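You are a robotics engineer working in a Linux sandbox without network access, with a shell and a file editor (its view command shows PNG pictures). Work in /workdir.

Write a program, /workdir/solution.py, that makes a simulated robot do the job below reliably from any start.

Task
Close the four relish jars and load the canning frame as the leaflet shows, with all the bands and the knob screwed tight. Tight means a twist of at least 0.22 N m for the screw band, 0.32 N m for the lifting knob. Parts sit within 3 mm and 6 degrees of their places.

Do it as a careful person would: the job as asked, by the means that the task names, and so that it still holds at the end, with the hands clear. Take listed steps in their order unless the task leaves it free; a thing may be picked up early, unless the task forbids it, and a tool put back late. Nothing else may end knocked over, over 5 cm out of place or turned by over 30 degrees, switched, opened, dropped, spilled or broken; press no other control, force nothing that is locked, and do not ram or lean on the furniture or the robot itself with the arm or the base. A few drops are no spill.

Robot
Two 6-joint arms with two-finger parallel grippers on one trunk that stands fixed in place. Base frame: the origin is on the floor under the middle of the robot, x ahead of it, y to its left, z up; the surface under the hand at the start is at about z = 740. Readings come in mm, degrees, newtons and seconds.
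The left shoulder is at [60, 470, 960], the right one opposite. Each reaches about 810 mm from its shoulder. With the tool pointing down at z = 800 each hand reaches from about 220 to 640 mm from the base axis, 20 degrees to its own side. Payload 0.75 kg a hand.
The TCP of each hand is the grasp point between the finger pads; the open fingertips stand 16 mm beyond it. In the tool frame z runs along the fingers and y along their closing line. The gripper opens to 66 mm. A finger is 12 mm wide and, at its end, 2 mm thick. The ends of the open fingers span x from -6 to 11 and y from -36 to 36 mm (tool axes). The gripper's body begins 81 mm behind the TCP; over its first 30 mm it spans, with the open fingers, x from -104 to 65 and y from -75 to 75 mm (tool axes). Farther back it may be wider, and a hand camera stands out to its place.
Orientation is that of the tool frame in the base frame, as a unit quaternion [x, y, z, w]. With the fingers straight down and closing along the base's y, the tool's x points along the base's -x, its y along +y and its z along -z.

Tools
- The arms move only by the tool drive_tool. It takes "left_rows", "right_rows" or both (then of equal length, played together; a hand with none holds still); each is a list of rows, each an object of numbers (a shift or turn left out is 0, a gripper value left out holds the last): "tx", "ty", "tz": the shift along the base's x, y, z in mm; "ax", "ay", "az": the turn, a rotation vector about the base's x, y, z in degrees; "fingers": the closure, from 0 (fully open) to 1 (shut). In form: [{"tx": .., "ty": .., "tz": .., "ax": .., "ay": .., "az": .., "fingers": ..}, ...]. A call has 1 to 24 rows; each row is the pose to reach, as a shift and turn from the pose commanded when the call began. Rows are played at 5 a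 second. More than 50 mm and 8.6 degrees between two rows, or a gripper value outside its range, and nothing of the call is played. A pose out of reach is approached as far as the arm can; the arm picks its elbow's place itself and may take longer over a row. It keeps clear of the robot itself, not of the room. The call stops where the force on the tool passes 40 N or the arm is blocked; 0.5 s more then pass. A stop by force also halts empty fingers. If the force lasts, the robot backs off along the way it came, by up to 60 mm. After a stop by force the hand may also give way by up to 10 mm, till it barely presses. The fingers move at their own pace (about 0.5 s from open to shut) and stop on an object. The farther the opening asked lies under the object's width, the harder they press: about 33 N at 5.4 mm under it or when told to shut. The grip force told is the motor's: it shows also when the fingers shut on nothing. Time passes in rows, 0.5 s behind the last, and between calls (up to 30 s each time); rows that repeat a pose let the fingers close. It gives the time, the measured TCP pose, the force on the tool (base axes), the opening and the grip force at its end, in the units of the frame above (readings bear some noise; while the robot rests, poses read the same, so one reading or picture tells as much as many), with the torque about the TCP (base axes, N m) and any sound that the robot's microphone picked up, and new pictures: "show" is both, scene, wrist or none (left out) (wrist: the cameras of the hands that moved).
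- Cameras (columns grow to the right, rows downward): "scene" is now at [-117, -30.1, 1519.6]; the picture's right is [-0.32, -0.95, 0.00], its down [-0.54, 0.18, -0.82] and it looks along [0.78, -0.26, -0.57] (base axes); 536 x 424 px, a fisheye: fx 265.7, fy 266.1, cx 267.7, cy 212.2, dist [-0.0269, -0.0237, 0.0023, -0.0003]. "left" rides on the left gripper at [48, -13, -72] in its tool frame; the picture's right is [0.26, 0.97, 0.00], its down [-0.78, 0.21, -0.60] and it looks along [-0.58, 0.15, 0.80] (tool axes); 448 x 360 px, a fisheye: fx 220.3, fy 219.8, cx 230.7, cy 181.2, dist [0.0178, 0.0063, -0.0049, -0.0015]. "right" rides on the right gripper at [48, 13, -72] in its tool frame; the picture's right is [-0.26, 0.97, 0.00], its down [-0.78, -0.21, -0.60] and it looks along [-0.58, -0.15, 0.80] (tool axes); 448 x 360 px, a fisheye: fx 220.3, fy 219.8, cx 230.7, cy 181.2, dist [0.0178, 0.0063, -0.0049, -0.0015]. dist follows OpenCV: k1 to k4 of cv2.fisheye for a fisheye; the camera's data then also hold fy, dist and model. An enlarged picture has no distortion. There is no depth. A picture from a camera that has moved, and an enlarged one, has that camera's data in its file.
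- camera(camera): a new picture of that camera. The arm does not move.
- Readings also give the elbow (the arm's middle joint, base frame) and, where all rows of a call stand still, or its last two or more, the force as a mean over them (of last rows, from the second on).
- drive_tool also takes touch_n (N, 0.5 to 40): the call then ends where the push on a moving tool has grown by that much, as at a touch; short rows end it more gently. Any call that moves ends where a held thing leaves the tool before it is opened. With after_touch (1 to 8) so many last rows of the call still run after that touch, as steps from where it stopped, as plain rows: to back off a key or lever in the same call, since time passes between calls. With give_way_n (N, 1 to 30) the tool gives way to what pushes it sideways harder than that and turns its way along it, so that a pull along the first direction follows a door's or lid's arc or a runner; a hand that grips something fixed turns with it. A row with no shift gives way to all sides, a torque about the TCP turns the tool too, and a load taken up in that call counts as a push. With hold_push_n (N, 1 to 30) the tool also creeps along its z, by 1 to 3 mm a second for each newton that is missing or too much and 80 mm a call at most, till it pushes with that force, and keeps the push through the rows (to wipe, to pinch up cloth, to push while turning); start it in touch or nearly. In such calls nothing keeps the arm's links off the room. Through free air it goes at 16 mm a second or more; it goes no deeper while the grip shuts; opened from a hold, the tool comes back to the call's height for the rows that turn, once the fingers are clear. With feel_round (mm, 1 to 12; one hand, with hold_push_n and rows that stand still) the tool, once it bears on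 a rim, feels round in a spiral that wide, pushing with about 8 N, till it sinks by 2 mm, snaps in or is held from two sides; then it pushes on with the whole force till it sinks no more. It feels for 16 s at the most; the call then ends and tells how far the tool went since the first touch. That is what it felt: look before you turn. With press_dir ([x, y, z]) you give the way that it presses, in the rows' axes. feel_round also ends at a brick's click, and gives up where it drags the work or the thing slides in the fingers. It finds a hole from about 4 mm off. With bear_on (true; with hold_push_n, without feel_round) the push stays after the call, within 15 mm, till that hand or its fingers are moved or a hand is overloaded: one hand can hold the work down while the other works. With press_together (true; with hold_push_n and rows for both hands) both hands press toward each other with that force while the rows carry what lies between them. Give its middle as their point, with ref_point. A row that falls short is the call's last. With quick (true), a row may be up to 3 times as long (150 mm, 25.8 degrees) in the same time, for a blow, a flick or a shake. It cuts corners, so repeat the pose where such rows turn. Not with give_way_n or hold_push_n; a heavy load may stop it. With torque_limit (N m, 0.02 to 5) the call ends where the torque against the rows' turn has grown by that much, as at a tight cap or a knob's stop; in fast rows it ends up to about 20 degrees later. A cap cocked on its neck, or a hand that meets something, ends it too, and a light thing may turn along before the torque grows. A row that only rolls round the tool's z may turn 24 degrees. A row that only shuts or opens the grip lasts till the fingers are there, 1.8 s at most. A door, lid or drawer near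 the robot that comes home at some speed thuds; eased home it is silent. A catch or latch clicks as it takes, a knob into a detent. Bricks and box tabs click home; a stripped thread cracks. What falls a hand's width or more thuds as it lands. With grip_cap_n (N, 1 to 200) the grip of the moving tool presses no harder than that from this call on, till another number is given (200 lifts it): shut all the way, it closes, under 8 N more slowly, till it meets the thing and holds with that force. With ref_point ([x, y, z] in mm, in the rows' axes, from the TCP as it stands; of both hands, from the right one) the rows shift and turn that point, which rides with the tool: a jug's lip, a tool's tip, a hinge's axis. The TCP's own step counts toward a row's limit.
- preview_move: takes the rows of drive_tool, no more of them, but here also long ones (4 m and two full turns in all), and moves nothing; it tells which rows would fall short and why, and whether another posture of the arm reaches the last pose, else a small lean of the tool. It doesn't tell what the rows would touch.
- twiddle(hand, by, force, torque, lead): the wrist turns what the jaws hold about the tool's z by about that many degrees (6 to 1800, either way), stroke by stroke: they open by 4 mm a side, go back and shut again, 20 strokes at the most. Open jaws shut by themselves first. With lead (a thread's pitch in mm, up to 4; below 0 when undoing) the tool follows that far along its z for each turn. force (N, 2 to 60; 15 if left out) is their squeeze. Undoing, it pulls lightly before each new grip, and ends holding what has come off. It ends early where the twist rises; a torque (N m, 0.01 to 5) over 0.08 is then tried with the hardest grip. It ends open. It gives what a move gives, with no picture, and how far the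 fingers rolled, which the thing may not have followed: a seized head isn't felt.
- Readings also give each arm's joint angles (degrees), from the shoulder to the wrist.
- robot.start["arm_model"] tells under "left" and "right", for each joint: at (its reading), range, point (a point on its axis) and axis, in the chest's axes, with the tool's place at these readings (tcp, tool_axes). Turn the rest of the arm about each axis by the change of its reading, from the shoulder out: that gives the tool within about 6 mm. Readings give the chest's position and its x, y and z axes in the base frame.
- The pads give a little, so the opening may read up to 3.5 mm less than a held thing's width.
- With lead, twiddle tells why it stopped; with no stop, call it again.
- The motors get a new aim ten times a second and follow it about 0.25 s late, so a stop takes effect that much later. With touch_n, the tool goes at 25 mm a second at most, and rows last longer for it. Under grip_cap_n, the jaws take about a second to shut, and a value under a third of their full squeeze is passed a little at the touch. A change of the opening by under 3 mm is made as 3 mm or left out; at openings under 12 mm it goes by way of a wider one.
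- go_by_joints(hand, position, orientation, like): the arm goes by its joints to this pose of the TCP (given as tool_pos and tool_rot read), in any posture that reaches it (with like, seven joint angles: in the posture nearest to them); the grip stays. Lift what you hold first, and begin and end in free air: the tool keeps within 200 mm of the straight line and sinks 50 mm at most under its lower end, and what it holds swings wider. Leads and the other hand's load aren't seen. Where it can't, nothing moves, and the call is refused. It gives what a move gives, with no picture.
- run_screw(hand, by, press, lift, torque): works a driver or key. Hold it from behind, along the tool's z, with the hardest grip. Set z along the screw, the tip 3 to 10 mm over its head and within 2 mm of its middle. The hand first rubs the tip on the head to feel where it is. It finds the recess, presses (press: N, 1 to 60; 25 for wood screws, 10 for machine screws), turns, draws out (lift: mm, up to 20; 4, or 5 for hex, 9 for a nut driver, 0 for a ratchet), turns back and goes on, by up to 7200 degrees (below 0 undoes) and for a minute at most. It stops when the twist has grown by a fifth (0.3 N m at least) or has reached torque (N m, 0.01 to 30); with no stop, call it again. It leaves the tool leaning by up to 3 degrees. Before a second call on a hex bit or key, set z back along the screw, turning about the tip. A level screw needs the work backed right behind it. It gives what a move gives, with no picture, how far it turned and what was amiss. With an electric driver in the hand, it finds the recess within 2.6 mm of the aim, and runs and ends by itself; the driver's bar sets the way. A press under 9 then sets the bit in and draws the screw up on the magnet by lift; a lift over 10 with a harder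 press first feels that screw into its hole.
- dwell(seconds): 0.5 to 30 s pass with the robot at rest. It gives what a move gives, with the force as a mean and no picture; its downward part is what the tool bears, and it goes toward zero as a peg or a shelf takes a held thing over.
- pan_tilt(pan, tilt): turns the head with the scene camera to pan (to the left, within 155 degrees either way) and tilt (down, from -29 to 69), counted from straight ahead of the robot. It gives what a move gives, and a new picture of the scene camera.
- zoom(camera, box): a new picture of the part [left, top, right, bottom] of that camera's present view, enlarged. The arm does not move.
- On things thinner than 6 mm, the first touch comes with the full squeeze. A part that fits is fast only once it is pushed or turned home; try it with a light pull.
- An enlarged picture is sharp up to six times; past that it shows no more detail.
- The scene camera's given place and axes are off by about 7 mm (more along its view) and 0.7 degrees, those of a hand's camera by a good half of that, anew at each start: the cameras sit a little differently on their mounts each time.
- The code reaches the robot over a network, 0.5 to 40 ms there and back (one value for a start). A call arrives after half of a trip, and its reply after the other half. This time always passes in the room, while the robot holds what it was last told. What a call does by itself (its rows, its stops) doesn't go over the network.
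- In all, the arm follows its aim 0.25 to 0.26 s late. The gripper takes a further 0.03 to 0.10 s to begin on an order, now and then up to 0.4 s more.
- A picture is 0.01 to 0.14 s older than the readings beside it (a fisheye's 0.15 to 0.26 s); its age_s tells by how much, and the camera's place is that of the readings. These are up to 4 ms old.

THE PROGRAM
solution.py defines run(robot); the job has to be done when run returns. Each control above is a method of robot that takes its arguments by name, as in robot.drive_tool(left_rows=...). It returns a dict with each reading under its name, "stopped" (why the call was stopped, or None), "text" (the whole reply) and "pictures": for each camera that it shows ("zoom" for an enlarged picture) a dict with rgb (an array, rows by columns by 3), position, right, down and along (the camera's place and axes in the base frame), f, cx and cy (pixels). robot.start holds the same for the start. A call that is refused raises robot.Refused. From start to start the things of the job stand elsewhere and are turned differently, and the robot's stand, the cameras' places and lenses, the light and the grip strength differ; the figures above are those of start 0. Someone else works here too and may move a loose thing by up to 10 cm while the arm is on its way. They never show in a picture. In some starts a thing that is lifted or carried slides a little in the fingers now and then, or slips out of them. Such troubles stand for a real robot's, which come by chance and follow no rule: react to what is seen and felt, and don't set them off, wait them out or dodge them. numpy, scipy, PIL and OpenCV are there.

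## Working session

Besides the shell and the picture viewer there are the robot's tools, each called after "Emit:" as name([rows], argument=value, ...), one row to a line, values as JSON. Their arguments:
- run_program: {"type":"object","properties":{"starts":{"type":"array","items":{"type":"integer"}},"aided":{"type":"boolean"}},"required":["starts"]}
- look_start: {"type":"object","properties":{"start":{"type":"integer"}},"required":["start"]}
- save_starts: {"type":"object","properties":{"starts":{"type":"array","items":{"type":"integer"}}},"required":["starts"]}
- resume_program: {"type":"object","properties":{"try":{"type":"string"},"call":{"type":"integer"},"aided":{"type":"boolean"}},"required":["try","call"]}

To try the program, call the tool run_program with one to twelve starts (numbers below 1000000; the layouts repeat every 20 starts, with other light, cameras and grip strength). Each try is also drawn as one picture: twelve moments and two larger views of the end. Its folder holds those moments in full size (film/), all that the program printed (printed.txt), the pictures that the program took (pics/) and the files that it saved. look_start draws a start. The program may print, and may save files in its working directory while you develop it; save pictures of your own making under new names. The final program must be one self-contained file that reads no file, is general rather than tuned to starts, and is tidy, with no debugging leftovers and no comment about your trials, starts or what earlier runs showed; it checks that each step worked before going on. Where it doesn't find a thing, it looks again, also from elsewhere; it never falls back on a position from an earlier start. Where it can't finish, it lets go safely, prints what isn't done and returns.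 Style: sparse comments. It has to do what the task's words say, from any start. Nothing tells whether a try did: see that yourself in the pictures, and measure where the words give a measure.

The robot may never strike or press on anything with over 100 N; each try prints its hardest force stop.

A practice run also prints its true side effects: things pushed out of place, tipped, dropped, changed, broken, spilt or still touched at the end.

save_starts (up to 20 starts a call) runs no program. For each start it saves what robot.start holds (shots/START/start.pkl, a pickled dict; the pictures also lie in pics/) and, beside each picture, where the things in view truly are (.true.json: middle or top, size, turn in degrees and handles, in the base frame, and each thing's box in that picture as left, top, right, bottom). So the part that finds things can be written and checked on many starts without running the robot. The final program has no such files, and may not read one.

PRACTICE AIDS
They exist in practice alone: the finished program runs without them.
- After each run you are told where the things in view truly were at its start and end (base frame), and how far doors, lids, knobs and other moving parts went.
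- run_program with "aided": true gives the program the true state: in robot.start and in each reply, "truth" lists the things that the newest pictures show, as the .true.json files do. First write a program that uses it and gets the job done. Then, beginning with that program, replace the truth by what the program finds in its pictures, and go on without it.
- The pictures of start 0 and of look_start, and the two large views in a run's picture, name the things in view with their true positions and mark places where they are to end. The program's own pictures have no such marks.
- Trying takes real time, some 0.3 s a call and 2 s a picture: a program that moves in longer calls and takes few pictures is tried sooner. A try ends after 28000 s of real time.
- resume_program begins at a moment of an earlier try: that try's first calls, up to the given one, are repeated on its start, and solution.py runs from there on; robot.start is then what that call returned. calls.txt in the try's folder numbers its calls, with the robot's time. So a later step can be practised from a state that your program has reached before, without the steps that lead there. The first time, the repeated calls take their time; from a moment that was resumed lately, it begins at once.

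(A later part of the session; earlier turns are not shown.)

```bash
cd /workdir && cat src/e_bench.py src/c_vision.py
```

```text
# ---------------------------------------------------------------- the cameras' picture of the table

class Head:
    """The scene camera."""

    def __init__(self, robot):
        self.robot, self.grey, self.lens = robot, None, None
        self.errors, self.expected, self.spread = np.zeros(6), np.zeros(6), np.array([7, 7, 7, .7, .7, .7])

    def face_table(self, tilt):
        self.lens = View(self.robot.pan_tilt(pan=0, tilt=tilt)["pictures"]["scene"])
        self.grey = table_grey(self.lens)

    def camera(self, q, mount, errors):
        return nudged(mount, errors)

    def picture(self, point, radius):
        reply = self.robot.zoom(camera="scene", box=self.lens.box(point, radius))
        view = View(reply["pictures"]["zoom"], self.grey)
        view.owner, view.q, view.mount = self, None, view.pose
        view.pose = self.camera(None, view.mount, self.errors)
        return view

    def tiles(self):
        return [self.picture(np.array([520, y, TABLE]), 235) for y in (435, 145, -145, -435)]


def table_grey(view):
    spots = square_grid(400, 10) * (.3, 1, 0) + (540, 0, TABLE)
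    uv = view.pixels(spots)[None]
    colours = view.sample(uv)[0][view.shows(uv)[0]]
    tint = np.ptp(colours, axis=1) / colours.max(1)
    return np.median(colours[tint <= np.median(tint)], 0)


def tune(views, covariance):
    """Sets the errors of the cameras' owners so that they explain where the views were taken from."""
    owners = list({v.owner: None for v in views})
    cuts = np.cumsum([len(o.errors) for o in owners])[:-1]
    wobble = np.concatenate([(.5, .5, .5, .15, .15, .15) if v.q is not None else (.1, .1, .1, .03, .03, .03)
                             for v in views])
    whiten = inv(np.linalg.cholesky(covariance + np.diag(wobble ** 2)))
    expected, spread = (np.concatenate(x) for x in zip(*[(o.expected, o.spread) for o in owners]))

    def misses(x):
        errors = dict(zip(owners, np.split(x, cuts)))
        off = np.concatenate([offset(v.pose, v.owner.camera(v.q, v.mount, errors[v.owner])) for v in views])
        return np.r_[whiten @ off, (x - expected) / spread]

    best = least_squares(misses, np.concatenate([o.errors for o in owners]), loss="soft_l1", f_scale=2,
                         diff_step=None, max_nfev=12)
    for owner, errors in zip(owners, np.split(best.x, cuts)):
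        owner.errors = errors


def align(view, parts, pivot, turns, half):
    """Lays a view whose pose is only roughly known on the parts; gives the share of edges that agree."""
    start = view.pose
    near = [p for p in parts if view.faces(p) and norm(p.at - view.eye) < 430]
    outlines = [o for o in (Outline(view, p, parts) for p in near) if len(o) > 8]
    if len(outlines) < 2:
        return 0.0
    shifts, best = square_grid(half, 2.5), (-1, start)
    for turn in turns:
        view.pose = nudged(frame(pivot), np.array([0, 0, 0, 0, 0, turn])) @ frame(-pivot) @ start
        scores = sum(o.scores(shifts, 2.5) * len(o) ** .5 for o in outlines)
        if scores.max() > best[0]:
            best = scores.max(), frame(-shifts[scores.argmax()]) @ view.pose
    view.pose = best[1]
    copies = [Part(p.kind, p.pose) for p in near]
    loose = {p: (p.pose, (1.2, 1.2, .3 + 1.5 * (p.kind == "ring"), .1, .1, 1)) for p in copies}
    outlines, _ = fit([view], {**loose, view: (start, (12, 12, 8, 5, 5, 5))}, spans=(9, 8, 6, 4, 3, 3, 2, 2))
    return float(np.mean([o.support() for o in outlines])) if outlines else 0.0


class Bench:
    """What stands where, as far as the cameras have shown."""
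    COUNTS = {"base": 1, "jar": 4, "band": 4, "knob": 1, "ring": 4, "plate": 1, "lid": 4, "cross": 1}
    VIEWPOINTS = [(480, 28, 0), (420, 42, -70), (570, 16, -30), (560, 38, 40), (400, 14, 90), (500, 30, 150)]

    def __init__(self, robot):
        self.robot = robot
        self.left, self.right = self.arms = Arm(robot, "left"), Arm(robot, "right")
        self.head, self.parts = Head(robot), []

    def of(self, kind):
        return [p for p in self.parts if p.kind == kind]

    def one(self, kind):
        if not self.of(kind):
            raise Trouble(f"no {kind} is to be seen")
        return self.of(kind)[0]

    def loose(self, kind):
        return [p for p in self.of(kind) if not p.on]

    def stack(self, root):
        return [root] + [q for p in self.parts if p.on is root for q in self.stack(p)]

    def shift(self, root, motion):
        for part in self.stack(root):
            part.pose = motion @ part.pose

    def restore(self, poses):
        for part, pose in zip(self.parts, poses):
            part.pose = pose

    @property
    def top(self):
        return self.one("rails").at[:2] + TOP

    def ready(self, arm):
        return frame((420, 380 * arm.sign, 1020), pointing(-14 * arm.sign))

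    def park(self, arm):
        if not arm.parked:
            arm.jump(frame((200, 700 * arm.sign, 1050), pointing(58 * arm.sign)))
            arm.parked = True

    def use(self, arm):
        self.park(self.right if arm is self.left else self.left)
        if arm.parked:
            arm.jump(self.ready(arm))
            arm.parked = False

    def measure(self, views, root, aside, held=None, freed=None):
        """Fits a part with all that it bears, and tells how well the edges agree.

        freed is one of these parts and the spread of its pose, if that is the one to be judged."""
        stack = self.stack(root)
        before = [p.pose for p in stack]
        loose = {p: (p.pose, (.8, .8, .02, .02, .02, .1) if p.kind == "jar" else (.4, .4, .02, .02, .02, .5))
                 for p in stack}
        loose[root] = resting(root, aside, .1 if views[0].owner is self.head else 1.2)
        if freed:
            loose[freed[0]] = freed[0].pose, freed[1]
        if held:
            loose[held] = held.pose, (1.5, 1.5, 1.5, 1, 1, 1)
        outlines, _ = fit(views, loose, self.parts, spans=(10, 8, 6, 4, 3, 3, 2, 2))
        share = agreement(outlines, self.stack(freed[0]) if freed else stack)
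        note("measure", freed[0] if freed else root, loose, outlines, views, share)
        if share <= .4:
            for part, pose in zip(stack, before):
                part.pose = pose
        elif root.kind != "ring":
            self.shift(root, upright(root.pose, root.level) @ inv(root.pose))
        return share

    def vacant(self, part):
        """Whether a part could stand where it is thought to."""
        points = apply(part.pose, part.bulk.points)
        return all(clearance(points, [p], 0) > (-12 if p.kind == "rails" else -6)
                   and (p.kind == "rails" or norm(p.at - part.at) > 14) for p in self.parts)

    def find(self, views, kind, count, area):
        """Adds those of the likeliest places to the parts that bear a closer look."""
        tried = []
        for pose in likely_places(views, kind, area):
            part = Part(kind, pose)
            if all(norm(part.at - other) > 14 for other in tried) and self.vacant(part):
                tried.append(part.at)
                if self.measure(views, part, 10) > .55 and self.vacant(part):
                    self.parts.append(part)
                    count, tried = count - 1, tried[:-1]
                if count == 0 or len(tried) > 6:
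                    return

    def find_frame(self, views):
        base = self.one("base")
        for pose in [base.pose] + list(islice(likely_places(views, "base", self.top), 6)):
            turn = wrap(yaw_of(pose) - yaw_of(base.pose), 90)
            motion = standing(*pose[:3, 3], yaw_of(base.pose) + turn) @ inv(base.pose)
            self.shift(base, motion)
            if self.measure(views, base, 10) > .5:
                return
            self.shift(base, inv(motion))

    def find_rails(self, views):
        self.find(views, "rails", 1, np.array([(250, -150), (560, 350)]))
        rails = self.one("rails")
        shifts = np.outer(np.arange(-80, 81), rails.pose[:3, 1])
        scores = Outline(self.head.picture(rails.at, 260), rails).scores(shifts, 1.5)
        rails.pose = frame(shifts[scores.argmax()]) @ rails.pose
        self.measure(views, rails, 6)

    def find_leaflet(self, views):
        rails = self.one("rails")
        leaflet = Part("leaflet", rails.pose @ frame((298, -90, 0)))
        leaflet.pose = frame(seek(views, [leaflet], self.parts, 90)) @ leaflet.pose
        if self.measure(views, leaflet, 10) > .5:
            middle = apply(inv(rails.pose), leaflet.at)[1]
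            rails.bulk = furniture(middle - 219, middle + 219)

    def take_stock(self, views, kinds=COUNTS):
        """Confirms the parts that are still where they were, and searches for the others."""
        if not self.of("rails"):
            self.find_rails(views)
        self.find_leaflet(views)
        for part in [p for p in self.parts if p.kind != "rails" and not p.on]:
            if any(v.faces(part) for v in views) and self.measure(views, part, 6) < .5:
                if len(self.stack(part)) > 1:
                    self.find_frame(views)
                else:
                    self.parts.remove(part)
        for kind in kinds:
            if len(self.of(kind)) < self.COUNTS[kind]:
                self.find(views, kind, self.COUNTS[kind] - len(self.of(kind)), self.top)
        note("stock", [len(self.of(kind)) for kind in self.COUNTS])

    def survey(self, kinds=COUNTS):
        for arm in self.arms:
            self.park(arm)
        tiles = self.head.tiles()
        self.take_stock(tiles, kinds)
        return tiles

    def passable(self, arm, path, points, margin=3):
        """Whether the arm can follow a path, and keeps so far from the leaflet and the wall."""
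        return arm.passes(path) and all(clearance(apply(T, points), self.of("rails")) > margin for T in path)

    def sweep(self, arm):
        """Leads the open hand over its half of the table, and halts at each viewpoint."""
        self.use(arm)
        for farthest, turn, roll in self.VIEWPOINTS:
            for reach in range(farthest, 330, -25):
                facing = -turn * arm.sign
                place = arm.shoulder * (1, 1, 0) + reach * heading(facing) + (950 if reach < 540 else 925) * UP
                T = frame(place, pointing(facing, max(0, reach - 540) / 3, roll * arm.sign))
                there, back = arm.path(arm.pose, T, 40), arm.path(T, self.ready(arm), 40)
                if self.passable(arm, there + back, hand_points(66), 35):
                    arm.follow(there, fingers=0)
                    yield arm.picture()
                    break
        arm.move(self.ready(arm), 40)

    def search_by_hand(self, kind):
        for arm in self.arms:
            for view in list(self.sweep(arm)):
                missing = self.COUNTS[kind] - len(self.of(kind))
                if missing:
                    self.find([arm.hide_fingers(view, 66)], kind, missing, self.top)

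    def look_round(self, arm):
        pictures, fingers, matched = [], [], []
        for view in self.sweep(arm):
            pictures.append(view)
            if len(pictures) % 2 == 0:
                fingers.append(arm.picture(apply(arm.pose, (3, 0, 12)), 46))
        arm.find_fingers(fingers)
        for view in pictures:
            view.pose = arm.camera(view.q, view.mount, arm.errors)
            arm.hide_fingers(view, 66)
        arm.grey = np.median([table_grey(view) for view in pictures], 0)
        for view in pictures:
            view.rgb /= np.float32(arm.grey)
            view.pose = arm.camera(view.q, view.mount, arm.errors)
            search = ((-1.5, 0, 1.5), 15) if matched else (np.arange(-8, 9, 2), 40)
            share = align(view, self.parts, arm.true_pose(view.q, arm.errors)[:3, 3], *search)
            note("align", arm.side, round(share, 2), offset(view.pose, arm.camera(view.q, view.mount, arm.errors)))
            if share > .6:
                matched.append(view)
                tune(matched, np.diag(np.tile(np.square((2, 2, 1.5, .5, .5, .5)), len(matched))))
        if len(matched) < 3:
            raise Trouble(f"the {arm.side} hand's camera could not be matched with the table")
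        return matched

    def calibrate(self, views):
        """Learns from the parts on the table where the hands and cameras truly are."""
        loose = {v: (v.pose, (40, 40, 40, 10, 10, 10)) for v in views}
        loose.update({p: (p.pose, (30, 30, 3, 8, 8, .1)) if p.kind == "ring"
                      else (upright(p.pose, TABLE), (30, 30, .05, .05, .05, 20)) for p in self.parts})
        _, covariance = fit(views, loose, spans=(6, 4, 4, 3, 3, 2))
        n = 6 * len(views)
        tune(views, covariance[:n, :n])
        for view in views:
            loose[view] = view.owner.camera(view.q, view.mount, view.owner.errors), (.5, .5, .5, .15, .15, .15)
        fit(views, loose, spans=(3, 2))
        for arm in self.arms:
            arm.pose = arm.true_pose(arm.q, arm.errors)
        note("calibrated", np.max([np.abs(offset(view.pose, loose[view][0])) for view in views], 0))

    def look(self, arm, root, half=0, aside=3.0, point=None, radius=None):
        """Measures a part, and with it the held one, in an enlarged picture of the hand's camera."""
        point = apply(root.pose, (0, 0, .6 * root.shape.height)) if point is None else point
        view = arm.hide_fingers(arm.picture(point, radius or 1.5 * root.shape.radius + 10), arm.gap)
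        if arm.held:
            arm.held.pose = arm.pose @ arm.grip
        step = seek([view], self.stack(root), self.parts, half) if half else np.zeros(3)
        self.shift(root, frame(step))
        if self.measure([view], root, aside, arm.held) <= .4:
            self.shift(root, frame(-step))
            raise Trouble(f"the {root.kind} is not where it was")
        if arm.held:
            arm.grip = inv(arm.pose) @ arm.held.pose
        return view

    def check_grip(self, arm):
        """Measures how the part lies in the fingers; tells how far it has slid toward their tips."""
        part = arm.held
        part.pose = expected = arm.pose @ arm.grip
        middle = apply(part.pose, (0, 0, .6 * part.shape.height))
        view = arm.hide_fingers(arm.picture(middle, 1.5 * part.shape.radius + 14), arm.gap)
        tilt, outline = {"ring": 10, "knob": 1}.get(part.kind, 4), Outline(view, part, self.parts)
        starts = [expected]
        if len(outline) > 8:
            slides = lattice((-14, 0, -4), (14, 0, 22), 1.5) @ arm.pose[:3, :3].T
            starts.append(frame(slides[outline.scores(slides, 3).argmax()]) @ expected)
        best = .4, None
        for start, handicap in zip(starts, (0, .05)):
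            part.pose = start
            outlines, _ = fit([view], {part: (start, (2, 2, 2, tilt, tilt, 3))}, self.parts, (16, 12, 8, 6, 4, 3, 2, 2))
            note("grip", part, {part: (expected,)}, outlines, [view], agreement(outlines, [part]))
            if agreement(outlines, [part]) - handicap > best[0]:
                best = agreement(outlines, [part]), part.pose
        if best[1] is None:
            raise Trouble(f"the {part.kind} does not lie in the fingers as it should")
        part.pose = best[1]
        arm.grip = inv(arm.pose) @ part.pose
        return (part.at - expected[:3, 3]) @ arm.pose[:3, 2]

# ---------------------------------------------------------------- fitting shapes to pictures

class Part:
    def __init__(self, kind, pose, shape=None):
        self.kind, self.pose = kind, pose
        self.shape, self.bulk = shape or SHAPES[kind], BULKS.get(kind)
        self.level, self.on, self.done = TABLE, None, False

    @property
    def at(self):
        return self.pose[:3, 3]

    @property
    def bearers(self):
        """The part itself and all that it rests on."""
        return [self] + (self.on.bearers if self.on else [])


class View:
    """A picture, scaled so that the table is neutral grey, and the camera's pose."""

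    def __init__(self, picture, grey=None):
        self.rgb = cv2.GaussianBlur(picture["rgb"].astype(np.float32), (0, 0), .7)
        if grey is not None:
            self.rgb /= np.float32(grey)
        self.size = np.array(self.rgb.shape[1::-1])
        self.focal = np.array([picture["f"], picture.get("fy", picture["f"])])
        self.centre = np.array([picture["cx"], picture["cy"]])
        self.dist = picture.get("dist")
        self.pose = camera_pose(picture)
        blank = np.pad(picture["rgb"].max(2) <= 6, 1, constant_values=True).astype(np.uint8)
        patches = cv2.connectedComponents(blank)[1]
        self.clear = cv2.erode(np.uint8(patches != patches[0, 0]), np.ones((5, 5), np.uint8))[1:-1, 1:-1].copy()

    @property
    def eye(self):
        return self.pose[:3, 3]

    def pixels(self, P):
        P = (P - self.eye) @ self.pose[:3, :3]
        if self.dist is None:
            scale = 1 / np.maximum(P[..., 2], 1e-3)
        else:
            r = np.maximum(np.hypot(P[..., 0], P[..., 1]), 1e-6)
            t = np.minimum(np.arctan2(r, P[..., 2]), 1.5)
            scale = t * np.polyval(np.r_[self.dist[::-1], 1], t * t) / r
        return P[..., :2] * scale[..., None] * self.focal + self.centre

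    def box(self, point, radius):
        half = int(np.clip(radius / norm(point - self.eye) * self.focal[0], 30, 150))
        middle = np.clip(self.pixels(np.array(point, float)), half, self.size - half).astype(int)
        return [*(middle - half).tolist(), *(middle + half).tolist()]

    def sample(self, uv, image=None):
        uv = np.clip(uv, -9, 9999).astype(np.float32)
        return cv2.remap(self.rgb if image is None else image, uv[..., 0], uv[..., 1], cv2.INTER_LINEAR)

    def faces(self, part):
        r, h = part.shape.radius * .7, part.shape.height
        P = apply(part.pose, [(0, 0, 0), (0, 0, h), (r, 0, h), (-r, 0, h), (0, r, h), (0, -r, h)])
        return bool(self.shows(self.pixels(P)[None]).any())

    def hide(self, corners):
        """Leaves out what lies behind the hull of these points."""
        t = np.linspace(0, 1, 7)[:, None, None, None]
        uv = self.pixels((corners[:, None] * t + corners * (1 - t)).reshape(-1, 3))
        cv2.fillConvexPoly(self.clear, cv2.convexHull(np.clip(uv, -3000, 3000).astype(np.int32)), 0)

    def shows(self, uv):
        return self.sample(uv.reshape(-1, uv.shape[-2], 2), self.clear).reshape(uv.shape[:-1]) > 0


def first_hits(eye, P, parts):
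    """Material, owner and depth beyond P of what the rays from the eye through P meet."""
    rays = unit(P - eye)
    material, owner, depth = np.zeros(len(P), int), np.full(len(P), -1), np.full(len(P), 1e3)
    for k, part in enumerate(parts):
        shape = part.shape
        to_middle = apply(part.pose, (0, 0, shape.height / 2)) - P
        reach, abreast = np.hypot(shape.radius, shape.height / 2), np.sum(to_middle * rays, 1)
        near = np.flatnonzero((np.linalg.norm(np.cross(to_middle, rays), axis=1) < reach) & (abreast < reach + 90))
        if not len(near):
            continue
        depths = np.c_[abreast[near, None] + np.arange(-reach, reach, 1.4), np.tile(np.arange(-10, 10, .5), (len(near), 1))]
        start, way = apply(inv(part.pose), P[near]), rays[near] @ part.pose[:3, :3]
        met = shape.material(start[:, None] + way[:, None] * depths[..., None])
        depths[(met == 0) | (depths < -np.linalg.norm(P[near] - eye, axis=1)[:, None])] = 1e3
        first = np.arange(len(near)), depths.argmin(1)
        nearer = depths[first] < depth[near]
        i = near[nearer]
        material[i], owner[i], depth[i] = met[first][nearer], k, depths[first][nearer]
    return material, owner, depth


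class Outline:
    """The edge points of a part that a view should show, and the colour step at each."""

    def __init__(self, view, part, others=(), every=1):
        self.view, self.part = view, part
        parts = [part] + [p for p in others if p is not part]
        local, along = part.shape.edges(apply(inv(part.pose), view.eye))
        shown = np.flatnonzero(view.shows(view.pixels(apply(part.pose, local))[None])[0])[::every]
        local, along = local[shown], along[shown]
        P = apply(part.pose, local)
        side = unit(np.cross(P - view.eye, along @ part.pose[:3, :3].T))
        (m0, o0, d0), (m1, o1, d1) = (first_hits(view.eye, P + s * .4 * side, parts) for s in (1, -1))
        keep = (np.where(d0 < d1, o0, o1) == 0) & (np.minimum(d0, d1) < 4) & (np.maximum(d0, d1) > -1) & (m0 != m1)
        step = (COLOURS[m0] - COLOURS[m1])[keep]
        hue = step - step.mean(1, keepdims=True)
        tinted = np.linalg.norm(hue, axis=1) > .25
        step[tinted] = hue[tinted] + .15 * (step - hue)[tinted]
        self.cue = unit(step)
        self.either_way = np.isin(np.maximum(m0, m1)[keep], (METAL, FLANK, GLASS, MIRROR))
        self.cue[self.either_way] = 3 ** -.5
        self.local, self.along, self.side = local[keep], along[keep], side[keep] @ part.pose[:3, :3]

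    def __len__(self):
        return len(self.local)

    def project(self):
        pose, view = self.part.pose, self.view
        P = apply(pose, self.local)
        uv = view.pixels(P)
        slope = np.stack([view.pixels(P + .1 * e) - uv for e in np.eye(3)], 2) * 10
        tangent = unit(np.einsum("nij,nj->ni", slope, self.along @ pose[:3, :3].T))
        normal = tangent[:, ::-1] * (1, -1)
        gain = np.einsum("ni,nij->nj", normal, slope)
        sign = np.sign(np.sum(gain * (self.side @ pose[:3, :3].T), 1))[:, None]
        return P, uv, normal * sign, gain * sign

    def strength(self, ahead, behind):
        rise = np.sum((ahead - behind) * self.cue[:, None], 2) / ((ahead + behind).mean(2) / 2 + .25)
        return np.where(self.either_way[:, None], np.abs(rise), rise)

    def measure(self, span):
        """For each point, how many pixels off its edge lies, and how distinct it is."""
        P, uv, normal, gain = self.project()
        steps = np.arange(-span - 2, span + 3.)
        spots = uv[:, None] + normal[:, None] * steps[:, None]
        colours, shown = self.view.sample(spots), self.view.shows(spots)
        rise = np.sum((colours[:, 2:] - colours[:, :-2]) * self.cue[:, None], 2)
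        rise /= colours.mean((1, 2))[:, None] + .25
        rise = np.where(self.either_way[:, None], np.abs(rise), rise) * shown[:, 1:-1]
        peak = (rise[:, 1:-1] >= rise[:, :-2]) & (rise[:, 1:-1] > rise[:, 2:])
        best = (rise[:, 1:-1] * peak * np.exp(-.5 * (steps[2:-2] / span) ** 2)).argmax(1)
        n = np.arange(len(P))
        a, b, c = (rise[n, best + k] for k in range(3))
        off = steps[best + 2] + np.clip(.5 * (c - a) / np.maximum(2 * b - a - c, 1e-6), -.5, .5)
        return P, gain, off, np.clip(b * peak[n, best] / .08 - .25, 0, 1)

    def support(self):
        """The share of the points that lie on an edge of the right kind."""
        if len(self) < 8:
            return 0.0
        _, _, off, clarity = self.measure(4)
        return float(np.mean(clarity * (np.abs(off) < 1.5)))

    def scores(self, shifts, width):
        """Edge evidence for the part moved by each of the shifts."""
        P, _, normal, _ = self.project()
        uv = self.view.pixels(P[:, None] + shifts)
        image = cv2.GaussianBlur(self.view.rgb, (0, 0), .6 * width)
        ahead, behind = (self.view.sample(uv + s * width * normal[:, None], image) for s in (1, -1))
        return np.mean(np.tanh(self.strength(ahead, behind) / .25) * self.view.shows(uv), 0)


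def square_grid(half, step):
    ticks = np.arange(-half, half + step / 2, step)
    x, y = np.meshgrid(ticks, ticks)
    return np.c_[x.ravel(), y.ravel(), np.zeros(x.size)]


def seek(views, parts, others, half):
    """The level shift, up to half either way, that lays the parts best on the pictures."""
    outlines = [o for o in (Outline(v, p, others) for v in views for p in parts if v.faces(p)) if len(o) > 8]
    if not outlines:
        return np.zeros(3)
    step = max(1.0, half / 14)
    shifts = square_grid(half, step)
    width = max(1.5, step * views[0].focal[0] / norm(parts[0].at - views[0].eye))
    scores = np.average([o.scores(shifts, width) for o in outlines], 0, [len(o) for o in outlines])
    return shifts[np.argmax(scores - .07 * np.linalg.norm(shifts, axis=1) / half)]


def fit(views, loose, others=(), spans=(8, 6, 4, 3, 2, 2)):
    """Moves parts and views till the parts' edges lie on the pictures' edges.

    loose maps each to its prior: a pose and the spread of its six coordinates. A part takes along what it bears.
    Returns the outlines and the covariance that is left."""
    column = {thing: slice(6 * k, 6 * k + 6) for k, thing in enumerate(loose)}
    stiffness = np.concatenate([1 / np.square(np.array(spread, float)) for _, spread in loose.values()])
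    priors = {thing: pose for thing, (pose, _) in loose.items()}
    parts = [p for p in loose if isinstance(p, Part)]
    scene = parts + [p for p in others if p not in loose]
    outlines, hessian = [], np.diag(stiffness)
    for turn, span in enumerate(spans):
        if turn in (0, len(spans) // 2):
            outlines = [Outline(v, p, scene) for v in views for p in parts if v.faces(p)]
            outlines = [o for o in outlines if len(o) > 5]
        if not outlines:
            break
        rows, offs, weights = [], [], []
        for o in outlines:
            P, gain, off, clarity = o.measure(span)
            row = np.zeros((len(P), len(stiffness)))
            for part in (p for p in o.part.bearers if p in loose):
                row[:, column[part]] = np.c_[gain, np.radians(np.cross(P - part.at, gain))]
            if o.view in column:
                row[:, column[o.view]] = -np.c_[gain, np.radians(np.cross(P - o.view.eye, gain))]
            rows.append(row), offs.append(off), weights.append(clarity)
        A, off, clarity = np.vstack(rows), np.concatenate(offs), np.concatenate(weights)
        strayed = np.concatenate([offset(thing.pose, priors[thing]) for thing in loose])
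        step = np.zeros(len(stiffness))
        for scale in np.array([.8, .5, .35, .3]) * span:
            w = clarity / (1 + ((off - A @ step) / scale) ** 2) ** 2 / max(1.0, span / 3) ** 2
            hessian = A.T @ (A * w[:, None]) + np.diag(stiffness)
            step = np.linalg.solve(hessian, A.T @ (w * off) - stiffness * strayed)
        for thing in loose:
            motion = nudged(thing.pose, step[column[thing]]) @ inv(thing.pose)
            thing.pose = motion @ thing.pose
            for rider in (p for p in parts if thing in p.bearers[1:]):
                rider.pose, priors[rider] = motion @ rider.pose, motion @ priors[rider]
    return outlines, inv(hessian)


def agreement(outlines, parts):
    """The share of the parts' edge points that the pictures bear out."""
    own = [o for o in outlines if o.part in parts]
    return sum(o.support() * len(o) for o in own) / max(sum(len(o) for o in own), 25)


def resting(part, aside, rise):
    """The prior of a part whose place is known to within so much; only a loose ring may lie aslant."""
    if part.kind == "ring" and not part.on:
        return part.pose, (aside, aside, 3, 10, 10, .1)
    return upright(part.pose, part.level), (aside, aside, rise, rise / 4, rise / 4, 5)


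def likely_places(views, kind, area):
    """Poses within an area at which the pictures most resemble a part, best first."""
    radius = SHAPES[kind].radius
    step, half = (2.0, 60) if radius < 50 else (4.0, 112)
    yaws = np.arange(-45, 45, 6) if kind in SQUARE else [0]
    shifts, found = square_grid(half, step), []
    for middle in lattice(*(np.c_[area + [[half], [-half]], [TABLE + 5 * (kind == "ring")] * 2]), 2 * half):
        view = min(views, key=lambda v: norm(v.pixels(middle) / v.size - .5))
        width = max(1.5, .8 * step * view.focal[0] / norm(middle - view.eye))
        for yaw in yaws:
            outline = Outline(view, Part(kind, standing(*middle, yaw)), every=4 if kind in SQUARE else 2)
            if len(outline) > 15:
                scores = outline.scores(shifts, width).astype(np.float32)
                peaks = scores == cv2.dilate(scores.reshape(int(len(shifts) ** .5), -1), np.ones((7, 7))).ravel()
                found += [(scores[k], (*(middle + shifts[k]), yaw)) for k in np.argsort(-scores * peaks)[:8]]
    return (standing(*place) for _, place in sorted(found, reverse=True))
```

```bash
cd /workdir && cat src/a_geom.py src/b_shapes.py
```

```text
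from contextlib import suppress
from functools import lru_cache
from itertools import islice
from typing import NamedTuple

import cv2
import numpy as np
from numpy.linalg import inv
from scipy.optimize import least_squares
from scipy.sparse import csr_matrix
from scipy.sparse.csgraph import dijkstra
from scipy.spatial import KDTree
from scipy.spatial.transform import Rotation

TABLE = 740.0
UP = np.array([0.0, 0.0, 1.0])


# ---------------------------------------------------------------- geometry

def rot(vector):
    return cv2.Rodrigues(np.radians(np.array(vector, float)))[0]


def rotvec(R):
    return np.degrees(Rotation.from_matrix(R).as_rotvec())


def frame(p=(0, 0, 0), R=None):
    T = np.eye(4)
    T[:3, 3] = p
    if R is not None:
        T[:3, :3] = R
    return T


def standing(x, y, z=TABLE, yaw=0.0):
    return frame((x, y, z), rot((0, 0, yaw)))


def up(T, height):
    return frame(T[:3, 3] + height * UP, T[:3, :3])


def apply(T, P):
    return np.asarray(P, float) @ T[:3, :3].T + T[:3, 3]


def unit(v):
    return v / np.maximum(np.linalg.norm(v, axis=-1, keepdims=True), 1e-9)


def norm(v):
    return float(np.linalg.norm(v))


def nudged(T, step):
    """The frame shifted (mm) and turned about its origin (degrees), in outer axes."""
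    return frame(T[:3, 3] + step[:3], rot(step[3:]) @ T[:3, :3])


def offset(T, origin):
    return np.r_[T[:3, 3] - origin[:3, 3], rotvec(T[:3, :3] @ origin[:3, :3].T)]


def yaw_of(T):
    return float(np.degrees(np.arctan2(T[1, 0] - T[0, 1], T[0, 0] + T[1, 1])))


def upright(T, z):
    return standing(T[0, 3], T[1, 3], z, yaw_of(T))


def tilt_of(T):
    return float(np.degrees(np.arccos(np.clip(T[2, 2], -1, 1))))


def wrap(angle, period=360.0):
    return (angle + period / 2) % period - period / 2


def bearing(v):
    return float(np.degrees(np.arctan2(v[1], v[0])))


def heading(angle):
    return np.array([np.cos(np.radians(angle)), np.sin(np.radians(angle)), 0.0])


def line(start, end, shift, turn):
    """Poses from just after start up to end, in steps no longer than these."""
    way = offset(end, start)
    n = int(max(1, np.ceil(norm(way[:3]) / shift), np.ceil(norm(way[3:]) / turn)))
    return [nudged(start, way * k / n) for k in range(1, n + 1)]


def mileage(points):
    return np.r_[0, np.cumsum(np.linalg.norm(np.diff(points, axis=0), axis=1))]


def roundabout(points):
    """How much longer a line of points is than a straight one."""
    return mileage(points)[-1] - norm(points[-1] - points[0])


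def resampled(points, n):
    """So many points at even steps along a line of points, from just after its start."""
    covered = mileage(points)
    return np.transpose([np.interp(np.arange(1, n + 1) / n * covered[-1], covered, c) for c in points.T])


def pointing(facing, lean=0.0, roll=0.0):
    """The tool's axes: fingers down, leaning toward that bearing, and rolled about themselves."""
    return rot((0, 0, facing)) @ rot((0, 180 - lean, 0)) @ rot((0, 0, roll))


def camera_pose(picture):
    axes = np.array([picture["right"], picture["down"], picture["along"]]).T
    return frame(picture["position"], Rotation.from_matrix(axes).as_matrix())

# ---------------------------------------------------------------- the parts' shapes

GROUND, METAL, FLANK, GLASS, BLUE, YELLOW, RED, WHITE, GOLD, BLACK, SHADE, WOOD, MIRROR = range(13)
COLOURS = np.array([(1, 1, 1), (1.2, 1.1, 1.08), (.9, .85, .85), (1.12, 1.25, 1.18), (.35, .48, .8), (1.35, 1.1, .3),
                    (1.35, .45, .35), (1.9, 1.8, 1.7), (1.15, .88, .35), (.33, .3, .3), (.5, .5, .48), (1.2, .85, .55),
                    (.6, .6, .6)])


def circle(r, z, x=0.0, y=0.0, n=72):
    a = (np.arange(n) + .5) * 2 * np.pi / n
    c, s = np.cos(a), np.sin(a)
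    return np.c_[x + r * c, y + r * s, np.full(n, z)], np.c_[-s, c, 0 * a]


def segment(a, b, n):
    a, b = np.array(a, float), np.array(b, float)
    return a + np.outer((np.arange(n) + .5) / n, b - a), np.tile(unit(b - a), (n, 1))


def flanks(eye, r, z0, z1, n):
    """The two outlines of an upright cylinder as seen from the eye."""
    spread = np.degrees(np.arccos(min(1.0, r / max(norm(eye[:2]), 1e-6))))
    sides = [r * heading(bearing(eye) + s * spread) for s in (-1, 1)]
    return [segment(p + z0 * UP, p + z1 * UP, n) for p in sides]


def fourfold(curves):
    turns = [rot((0, 0, 90 * k)).T for k in range(4)]
    return [(P @ R, D @ R) for R in turns for P, D in curves]


class Shape:
    """Edges and materials of a part; its origin is the middle of its underside."""
    GRAIN = 0.2

    def __init__(self, radius, height, sections, curves, cylinders=(), solid=None):
        self.radius, self.height, self.cylinders, self.solid = radius, height, cylinders, solid
        self.curves = curves
        self.grid = np.zeros((int(height / self.GRAIN) + 3, int(radius / self.GRAIN) + 3), np.uint8)
        for material, outline in sections:
            if len(outline) == 4 and np.isscalar(outline[0]):
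                r0, r1, z0, z1 = outline
                outline = [(r0, z0), (r1, z0), (r1, z1), (r0, z1)]
            corners = np.round((np.array(outline) / self.GRAIN + (0, 1)) * 16).astype(np.int32)
            cv2.fillPoly(self.grid, [corners], material, shift=4)

    def edges(self, eye):
        curves = self.curves + [c for wall in self.cylinders for c in flanks(eye, *wall)]
        return np.vstack([c[0] for c in curves]), np.vstack([c[1] for c in curves])

    def material(self, P):
        rows = np.clip(P[..., 2] / self.GRAIN + 1.5, 0, self.grid.shape[0] - 1).astype(int)
        cols = np.minimum(np.hypot(P[..., 0], P[..., 1]) / self.GRAIN + .5, self.grid.shape[1] - 1).astype(int)
        found = self.grid[rows, cols]
        if self.solid:
            found = np.maximum(found, self.solid(P[..., 0], np.abs(P[..., 1]), P[..., 2]))
        return found


def square(half, z, n=24):
    return fourfold([segment((half, -half, z), (half, half, z), n)])


def hub(r, z0, z1):
    return [(FLANK, (4.7, r, z0, z1)), (METAL, [(4.7, z1), (r, z1), (7, z1 - 3)]),
            (SHADE, [(0, z0), (5.4, z0), (5.4, z1 - 1.2), (4.6, z1 - .5), (4.1, z1 - 1.2), (4.1, z0 + 1), (0, z0 + 1)])]


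def base_solid(x, y, z):
    out = np.maximum(np.abs(x), y)
    return BLUE * ((out < 85) & (z > 0) & (z < 15.5) & ((z < 4) | (out > 82)))


def plate_solid(x, y, z):
    inset = np.minimum(81 - np.maximum(np.abs(x), y), np.hypot(np.abs(x) - PITCH, y - PITCH) - 28.8)
    return np.where(inset < 30 - z, FLANK, METAL) * ((inset > 0) & (z > 28) & (z < 30) & (np.hypot(x, y) > 4.6))


def cross_solid(x, y, z):
    inset = np.minimum(83.3 - np.maximum(np.abs(x), y), 8 - np.minimum(np.abs(x), y))
    return np.where(inset < 3 - z, FLANK, METAL) * ((inset > 0) & (z > 0) & (z < 3) & (np.hypot(x, y) > 5))


def rails_solid(x, y, z):
    return WOOD * ((np.abs(np.abs(x) - 11) < 3) & (y < 144) & (z > 0) & (z < 8))


def leaflet_solid(x, y, z):
    return WHITE * ((np.abs(x - z / 6 - 2) < 2) & (y < 214) & (z > 0) & (z < 300))


def finger_shape(gap):
    """Both fingers, with the origin between their tips."""
    tip = np.array([(-2, 0, 0), (8.5, 0, 0), (8.5, .1, 0), (-2, .1, 0)])
    root = np.array([(-13.5, 2.9, -36), (19.1, 2.9, -36), (16.2, 13.9, -36), (-13.5, 13.9, -36)])

    def solid(x, y, z):
        t = -z / 36
        across = (y - gap / 2 - 2.9 * t) / (.1 + 10.9 * np.maximum(t, 0))
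        return BLACK * ((t > 0) & (t < 1.6) & (across > 0) & (across < 1) & (x > -2 - 11.5 * t)
                        & (x < 8.5 + (10.6 - 2.9 * across) * t))

    curves = []
    for mirror in ((1, 1, 1), (1, -1, 1)):
        a, b = ((P + (0, gap / 2, 0)) * mirror for P in (tip, root))
        curves += [segment(a[k], b[k], 20) for k in range(4)] + [segment(a[k], a[k + 1], 6) for k in (0, 2)]
    return Shape(80, 1, [], curves, solid=solid)


PITCH = 41.0
SQUARE = ("base", "plate", "cross")
SHAPES = {
    "base": Shape(121, 118, [(MIRROR, [(0, 4), (4, 4), (4, 116), (3, 118), (0, 118)]),
                             (METAL, [(0, 115), (3, 118), (0, 118)])],
                  square(85, 0, 40) + square(85, 15.5, 40) + fourfold([segment((85, 85, 0), (85, 85, 15.5), 3)])
                  + [circle(3, 118, n=12)], [(4, 30, 115, 14)], base_solid),
    "plate": Shape(115, 50, hub(9.9, 30, 50), square(81, 28) + square(81, 30)
                   + [circle(r, 49.7, n=30) for r in (4.7, 9.8)]
                   + fourfold([circle(28.8, z, PITCH, PITCH, 36) for z in (28, 30)]),
                   [(9.9, 30, 50, 6)], plate_solid),
    "jar": Shape(29, 75, [(GLASS, [(0, 0), (28.2, 0), (28.2, 54.3), (23.7, 65), (23.7, 71.4), (19.3, 71.4),
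                                   (19.3, 75), (17.05, 75), (17.05, 50), (0, 50)]),
                          (YELLOW, (27.2, 28.2, 4, 52.5)), (SHADE, (17.05, 17.65, 66.2, 74.4)),
                          (YELLOW, (0, 17.75, 40, 66.2))],
                 [circle(*c) for c in ((28.2, 4), (28.2, 52.5), (28.2, 54.3), (23.7, 71.4), (17.05, 74.4),
                                       (16.9, 66.2), (19.3, 74.4))], [(28.2, 6, 52.5, 14), (23.7, 65, 71.4, 3)]),
    "ring": Shape(24, 4, [(RED, (19.7, 23.6, 0, 4))], [circle(r, z) for r in (19.7, 23.6) for z in (.4, 3.6)]),
    "lid": Shape(24, 12, [(WHITE, [(0, 0), (16, 0), (16, 6.5), (23.4, 6.5), (23.4, 11.5), (22.7, 12), (0, 12)])],
                 [circle(23.4, 6.5), circle(23.4, 11.5)], [(23.4, 6.5, 11.5, 3)]),
    "band": Shape(28, 19, [(GOLD, [(24, 0), (26.8, 0), (26.8, 18.4), (26.3, 19), (17.85, 19), (17.85, 16.5),
                                   (24, 16.5)]), (SHADE, (0, 23.8, 0, .5))],
                  [circle(*c) for c in ((26.8, .2), (26.8, 18.4), (17.85, 18.6), (17.85, 16.5))],
                  [(26.8, 0, 18.4, 8)]),
    "cross": Shape(90, 18, hub(12, 0, 18),
                   fourfold([segment((14, y, z), (83.3, y, z), 14) for y in (-8, 8) for z in (0, 3)]
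                            + [segment((83.3, -8, z), (83.3, 8, z), 4) for z in (0, 3)])
                   + [circle(r, 17.7, n=40) for r in (4.7, 11.9)], [(12, 4, 17, 6)], cross_solid),
    "knob": Shape(20, 24, [(BLACK, [(0, 0), (9.5, 0), (9.5, 12), (18.2, 12), (18.2, 19.5), (14.8, 24), (0, 24)])],
                  [circle(9.5, 0, n=40), circle(18.2, 12), circle(18.2, 19.5), circle(14.8, 24)],
                  [(18.2, 12, 19.5, 5), (9.5, 0, 12, 4)]),
    "rails": Shape(145, 8, [], [segment((x, -144, z), (x, 144, z), 60) for x in (-14, -8, 8, 14) for z in (0, 8)]
                   + [segment((x - 3, y, 8), (x + 3, y, 8), 10) for x in (-11, 11) for y in (-144, 144)],
                   solid=rails_solid),
    "leaflet": Shape(215, 60, [], [segment((0, -214, 0), (0, 214, 0), 30)]
                     + [segment((0, y, 0), (10, y, 60), 20) for y in (-214, 214)], solid=leaflet_solid),
}


# ---------------------------------------------------------------- keeping clear

class Bulk:
    """The room a thing takes: upright tubes (r0, r1, z0, z1) and boxes (two corners)."""

    def __init__(self, tubes=(), boxes=()):
        self.tubes, self.boxes = tubes, np.array(boxes, float).reshape(-1, 2, 3)
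        self.radius = max([t[1] for t in tubes] + [norm(np.abs(b[:, :2]).max(0)) for b in self.boxes])
        rims = [circle(r, z, n=int(r) + 6)[0] for _, r, *heights in tubes for z in heights]
        self.points = np.vstack(rims + [lattice(*b, 12) for b in self.boxes if b[1, 2] < 40] + [(0, 0, 0)])

    def distance(self, P, enough):
        """The least signed distance of the points, given as three rows, unless that is more than enough."""
        low, high = P.min(1) - max(enough, 0), P.max(1) + max(enough, 0)
        gaps = [np.maximum(a[:, None] - P, P - b[:, None]) for a, b in self.boxes if (a < high).all() and (b > low).all()]
        for r0, r1, z0, z1 in self.tubes:
            if z1 > low[2]:
                r = np.sqrt(P[0] ** 2 + P[1] ** 2)
                gaps.append(np.array([np.maximum(r - r1, r0 - r if r0 else -r1), np.maximum(z0 - P[2], P[2] - z1)]))
        for gap in gaps:
            deepest = gap.max(0).min()
            enough = min(enough, deepest if deepest < 0 else np.sqrt(np.square(np.maximum(gap, 0)).sum(0).min()))
        return float(enough)


def lattice(low, high, step):
    ticks = [np.linspace(a, b, int(np.ceil((b - a) / step)) + 1) for a, b in zip(low, high)]
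    return np.stack(np.meshgrid(*ticks), -1).reshape(-1, 3)


@lru_cache(maxsize=None)
def hand_points(opening):
    """Points on the fingers, the camera and the gripper's body, in the tool's frame."""
    depth = (-81, -45, -20, 16)
    fingers = []
    for z in np.linspace(-81, 16, 21):
        x0, x1, y0, y1 = (np.interp(z, depth, v) for v in ((-32, -28, -14, -2.5), (32, 29, 19, 9), (3, 3, 2.5, 0),
                                                           (36, 23, 14, 1.5)))
        fingers.append(lattice((x0, y0, z), (x1, y1, z), 8) + (0, opening / 2, 0))
    fingers = np.vstack(fingers)
    return np.vstack([fingers, fingers * (1, -1, 1), lattice((32, -32, -81), (66, 32, -62), 10),
                      lattice((-38, -76, -81), (38, 76, -81), 10), lattice((-106, -28, -81), (-38, 28, -81), 10),
                      lattice((-40, -76, -115), (66, 76, -115), 30), lattice((-122, -28, -145), (-122, 28, -100), 30),
                      lattice((-40, -40, -230), (40, 40, -160), 80)])


def furniture(right, left):
    """The rails, the wall, and the leaflet that leans on it between these two edges."""
    return Bulk([], [[(x - 3, -144, 0), (x + 3, 144, 8)] for x in (-11, 11)] + [[(366, -1500, 0), (600, 1500, 900)]]
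                + [[(294 + z / 6.5, right, z), (400, left, z + 52)] for z in range(0, 300, 50)])


# The rails are the landmark of the table: its top, the leaflet and the wall are given from their middle.
TOP = np.array([(-80, -630), (370, 470)])
BULKS = {
    "base": Bulk([(0, 4.1, 0, 118)], [[(-85, -85, 0), (85, 85, 15.5)]]),
    "plate": Bulk([(0, 9.9, 30, 50)], [[(-81, -81, 0), (81, 81, 30)]]),
    "jar": Bulk([(0, 28.2, 0, 57), (0, 23.7, 57, 75)]),
    "ring": Bulk([(19.7, 23.6, 0, 4)]),
    "lid": Bulk([(0, 16.5, 0, 6), (0, 23.4, 6, 12)]),
    "band": Bulk([(0, 26.8, 0, 19)]),
    "cross": Bulk([(0, 12, 0, 18)], [[(-83.3, -8, 0), (83.3, 8, 3)], [(-8, -83.3, 0), (8, 83.3, 3)]]),
    "knob": Bulk([(0, 9.5, 0, 12), (0, 18.2, 12, 24)]),
    "rails": furniture(-400, 220),
}


def clearance(P, parts, enough=40.0):
    """How far these points stay from the parts, up to a distance that is enough."""
    P = np.ascontiguousarray(P.T)
    low, high = P[:2].min(1), P[:2].max(1)
    middles = np.reshape([part.at[:2] for part in parts], (-1, 2))
    for part, away in zip(parts, np.linalg.norm(np.clip(middles, low, high) - middles, axis=1)):
        if away < part.bulk.radius + enough + 20:
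            enough = part.bulk.distance(part.pose[:3, :3].T @ (P - part.at[:, None]), enough)
    return enough
```

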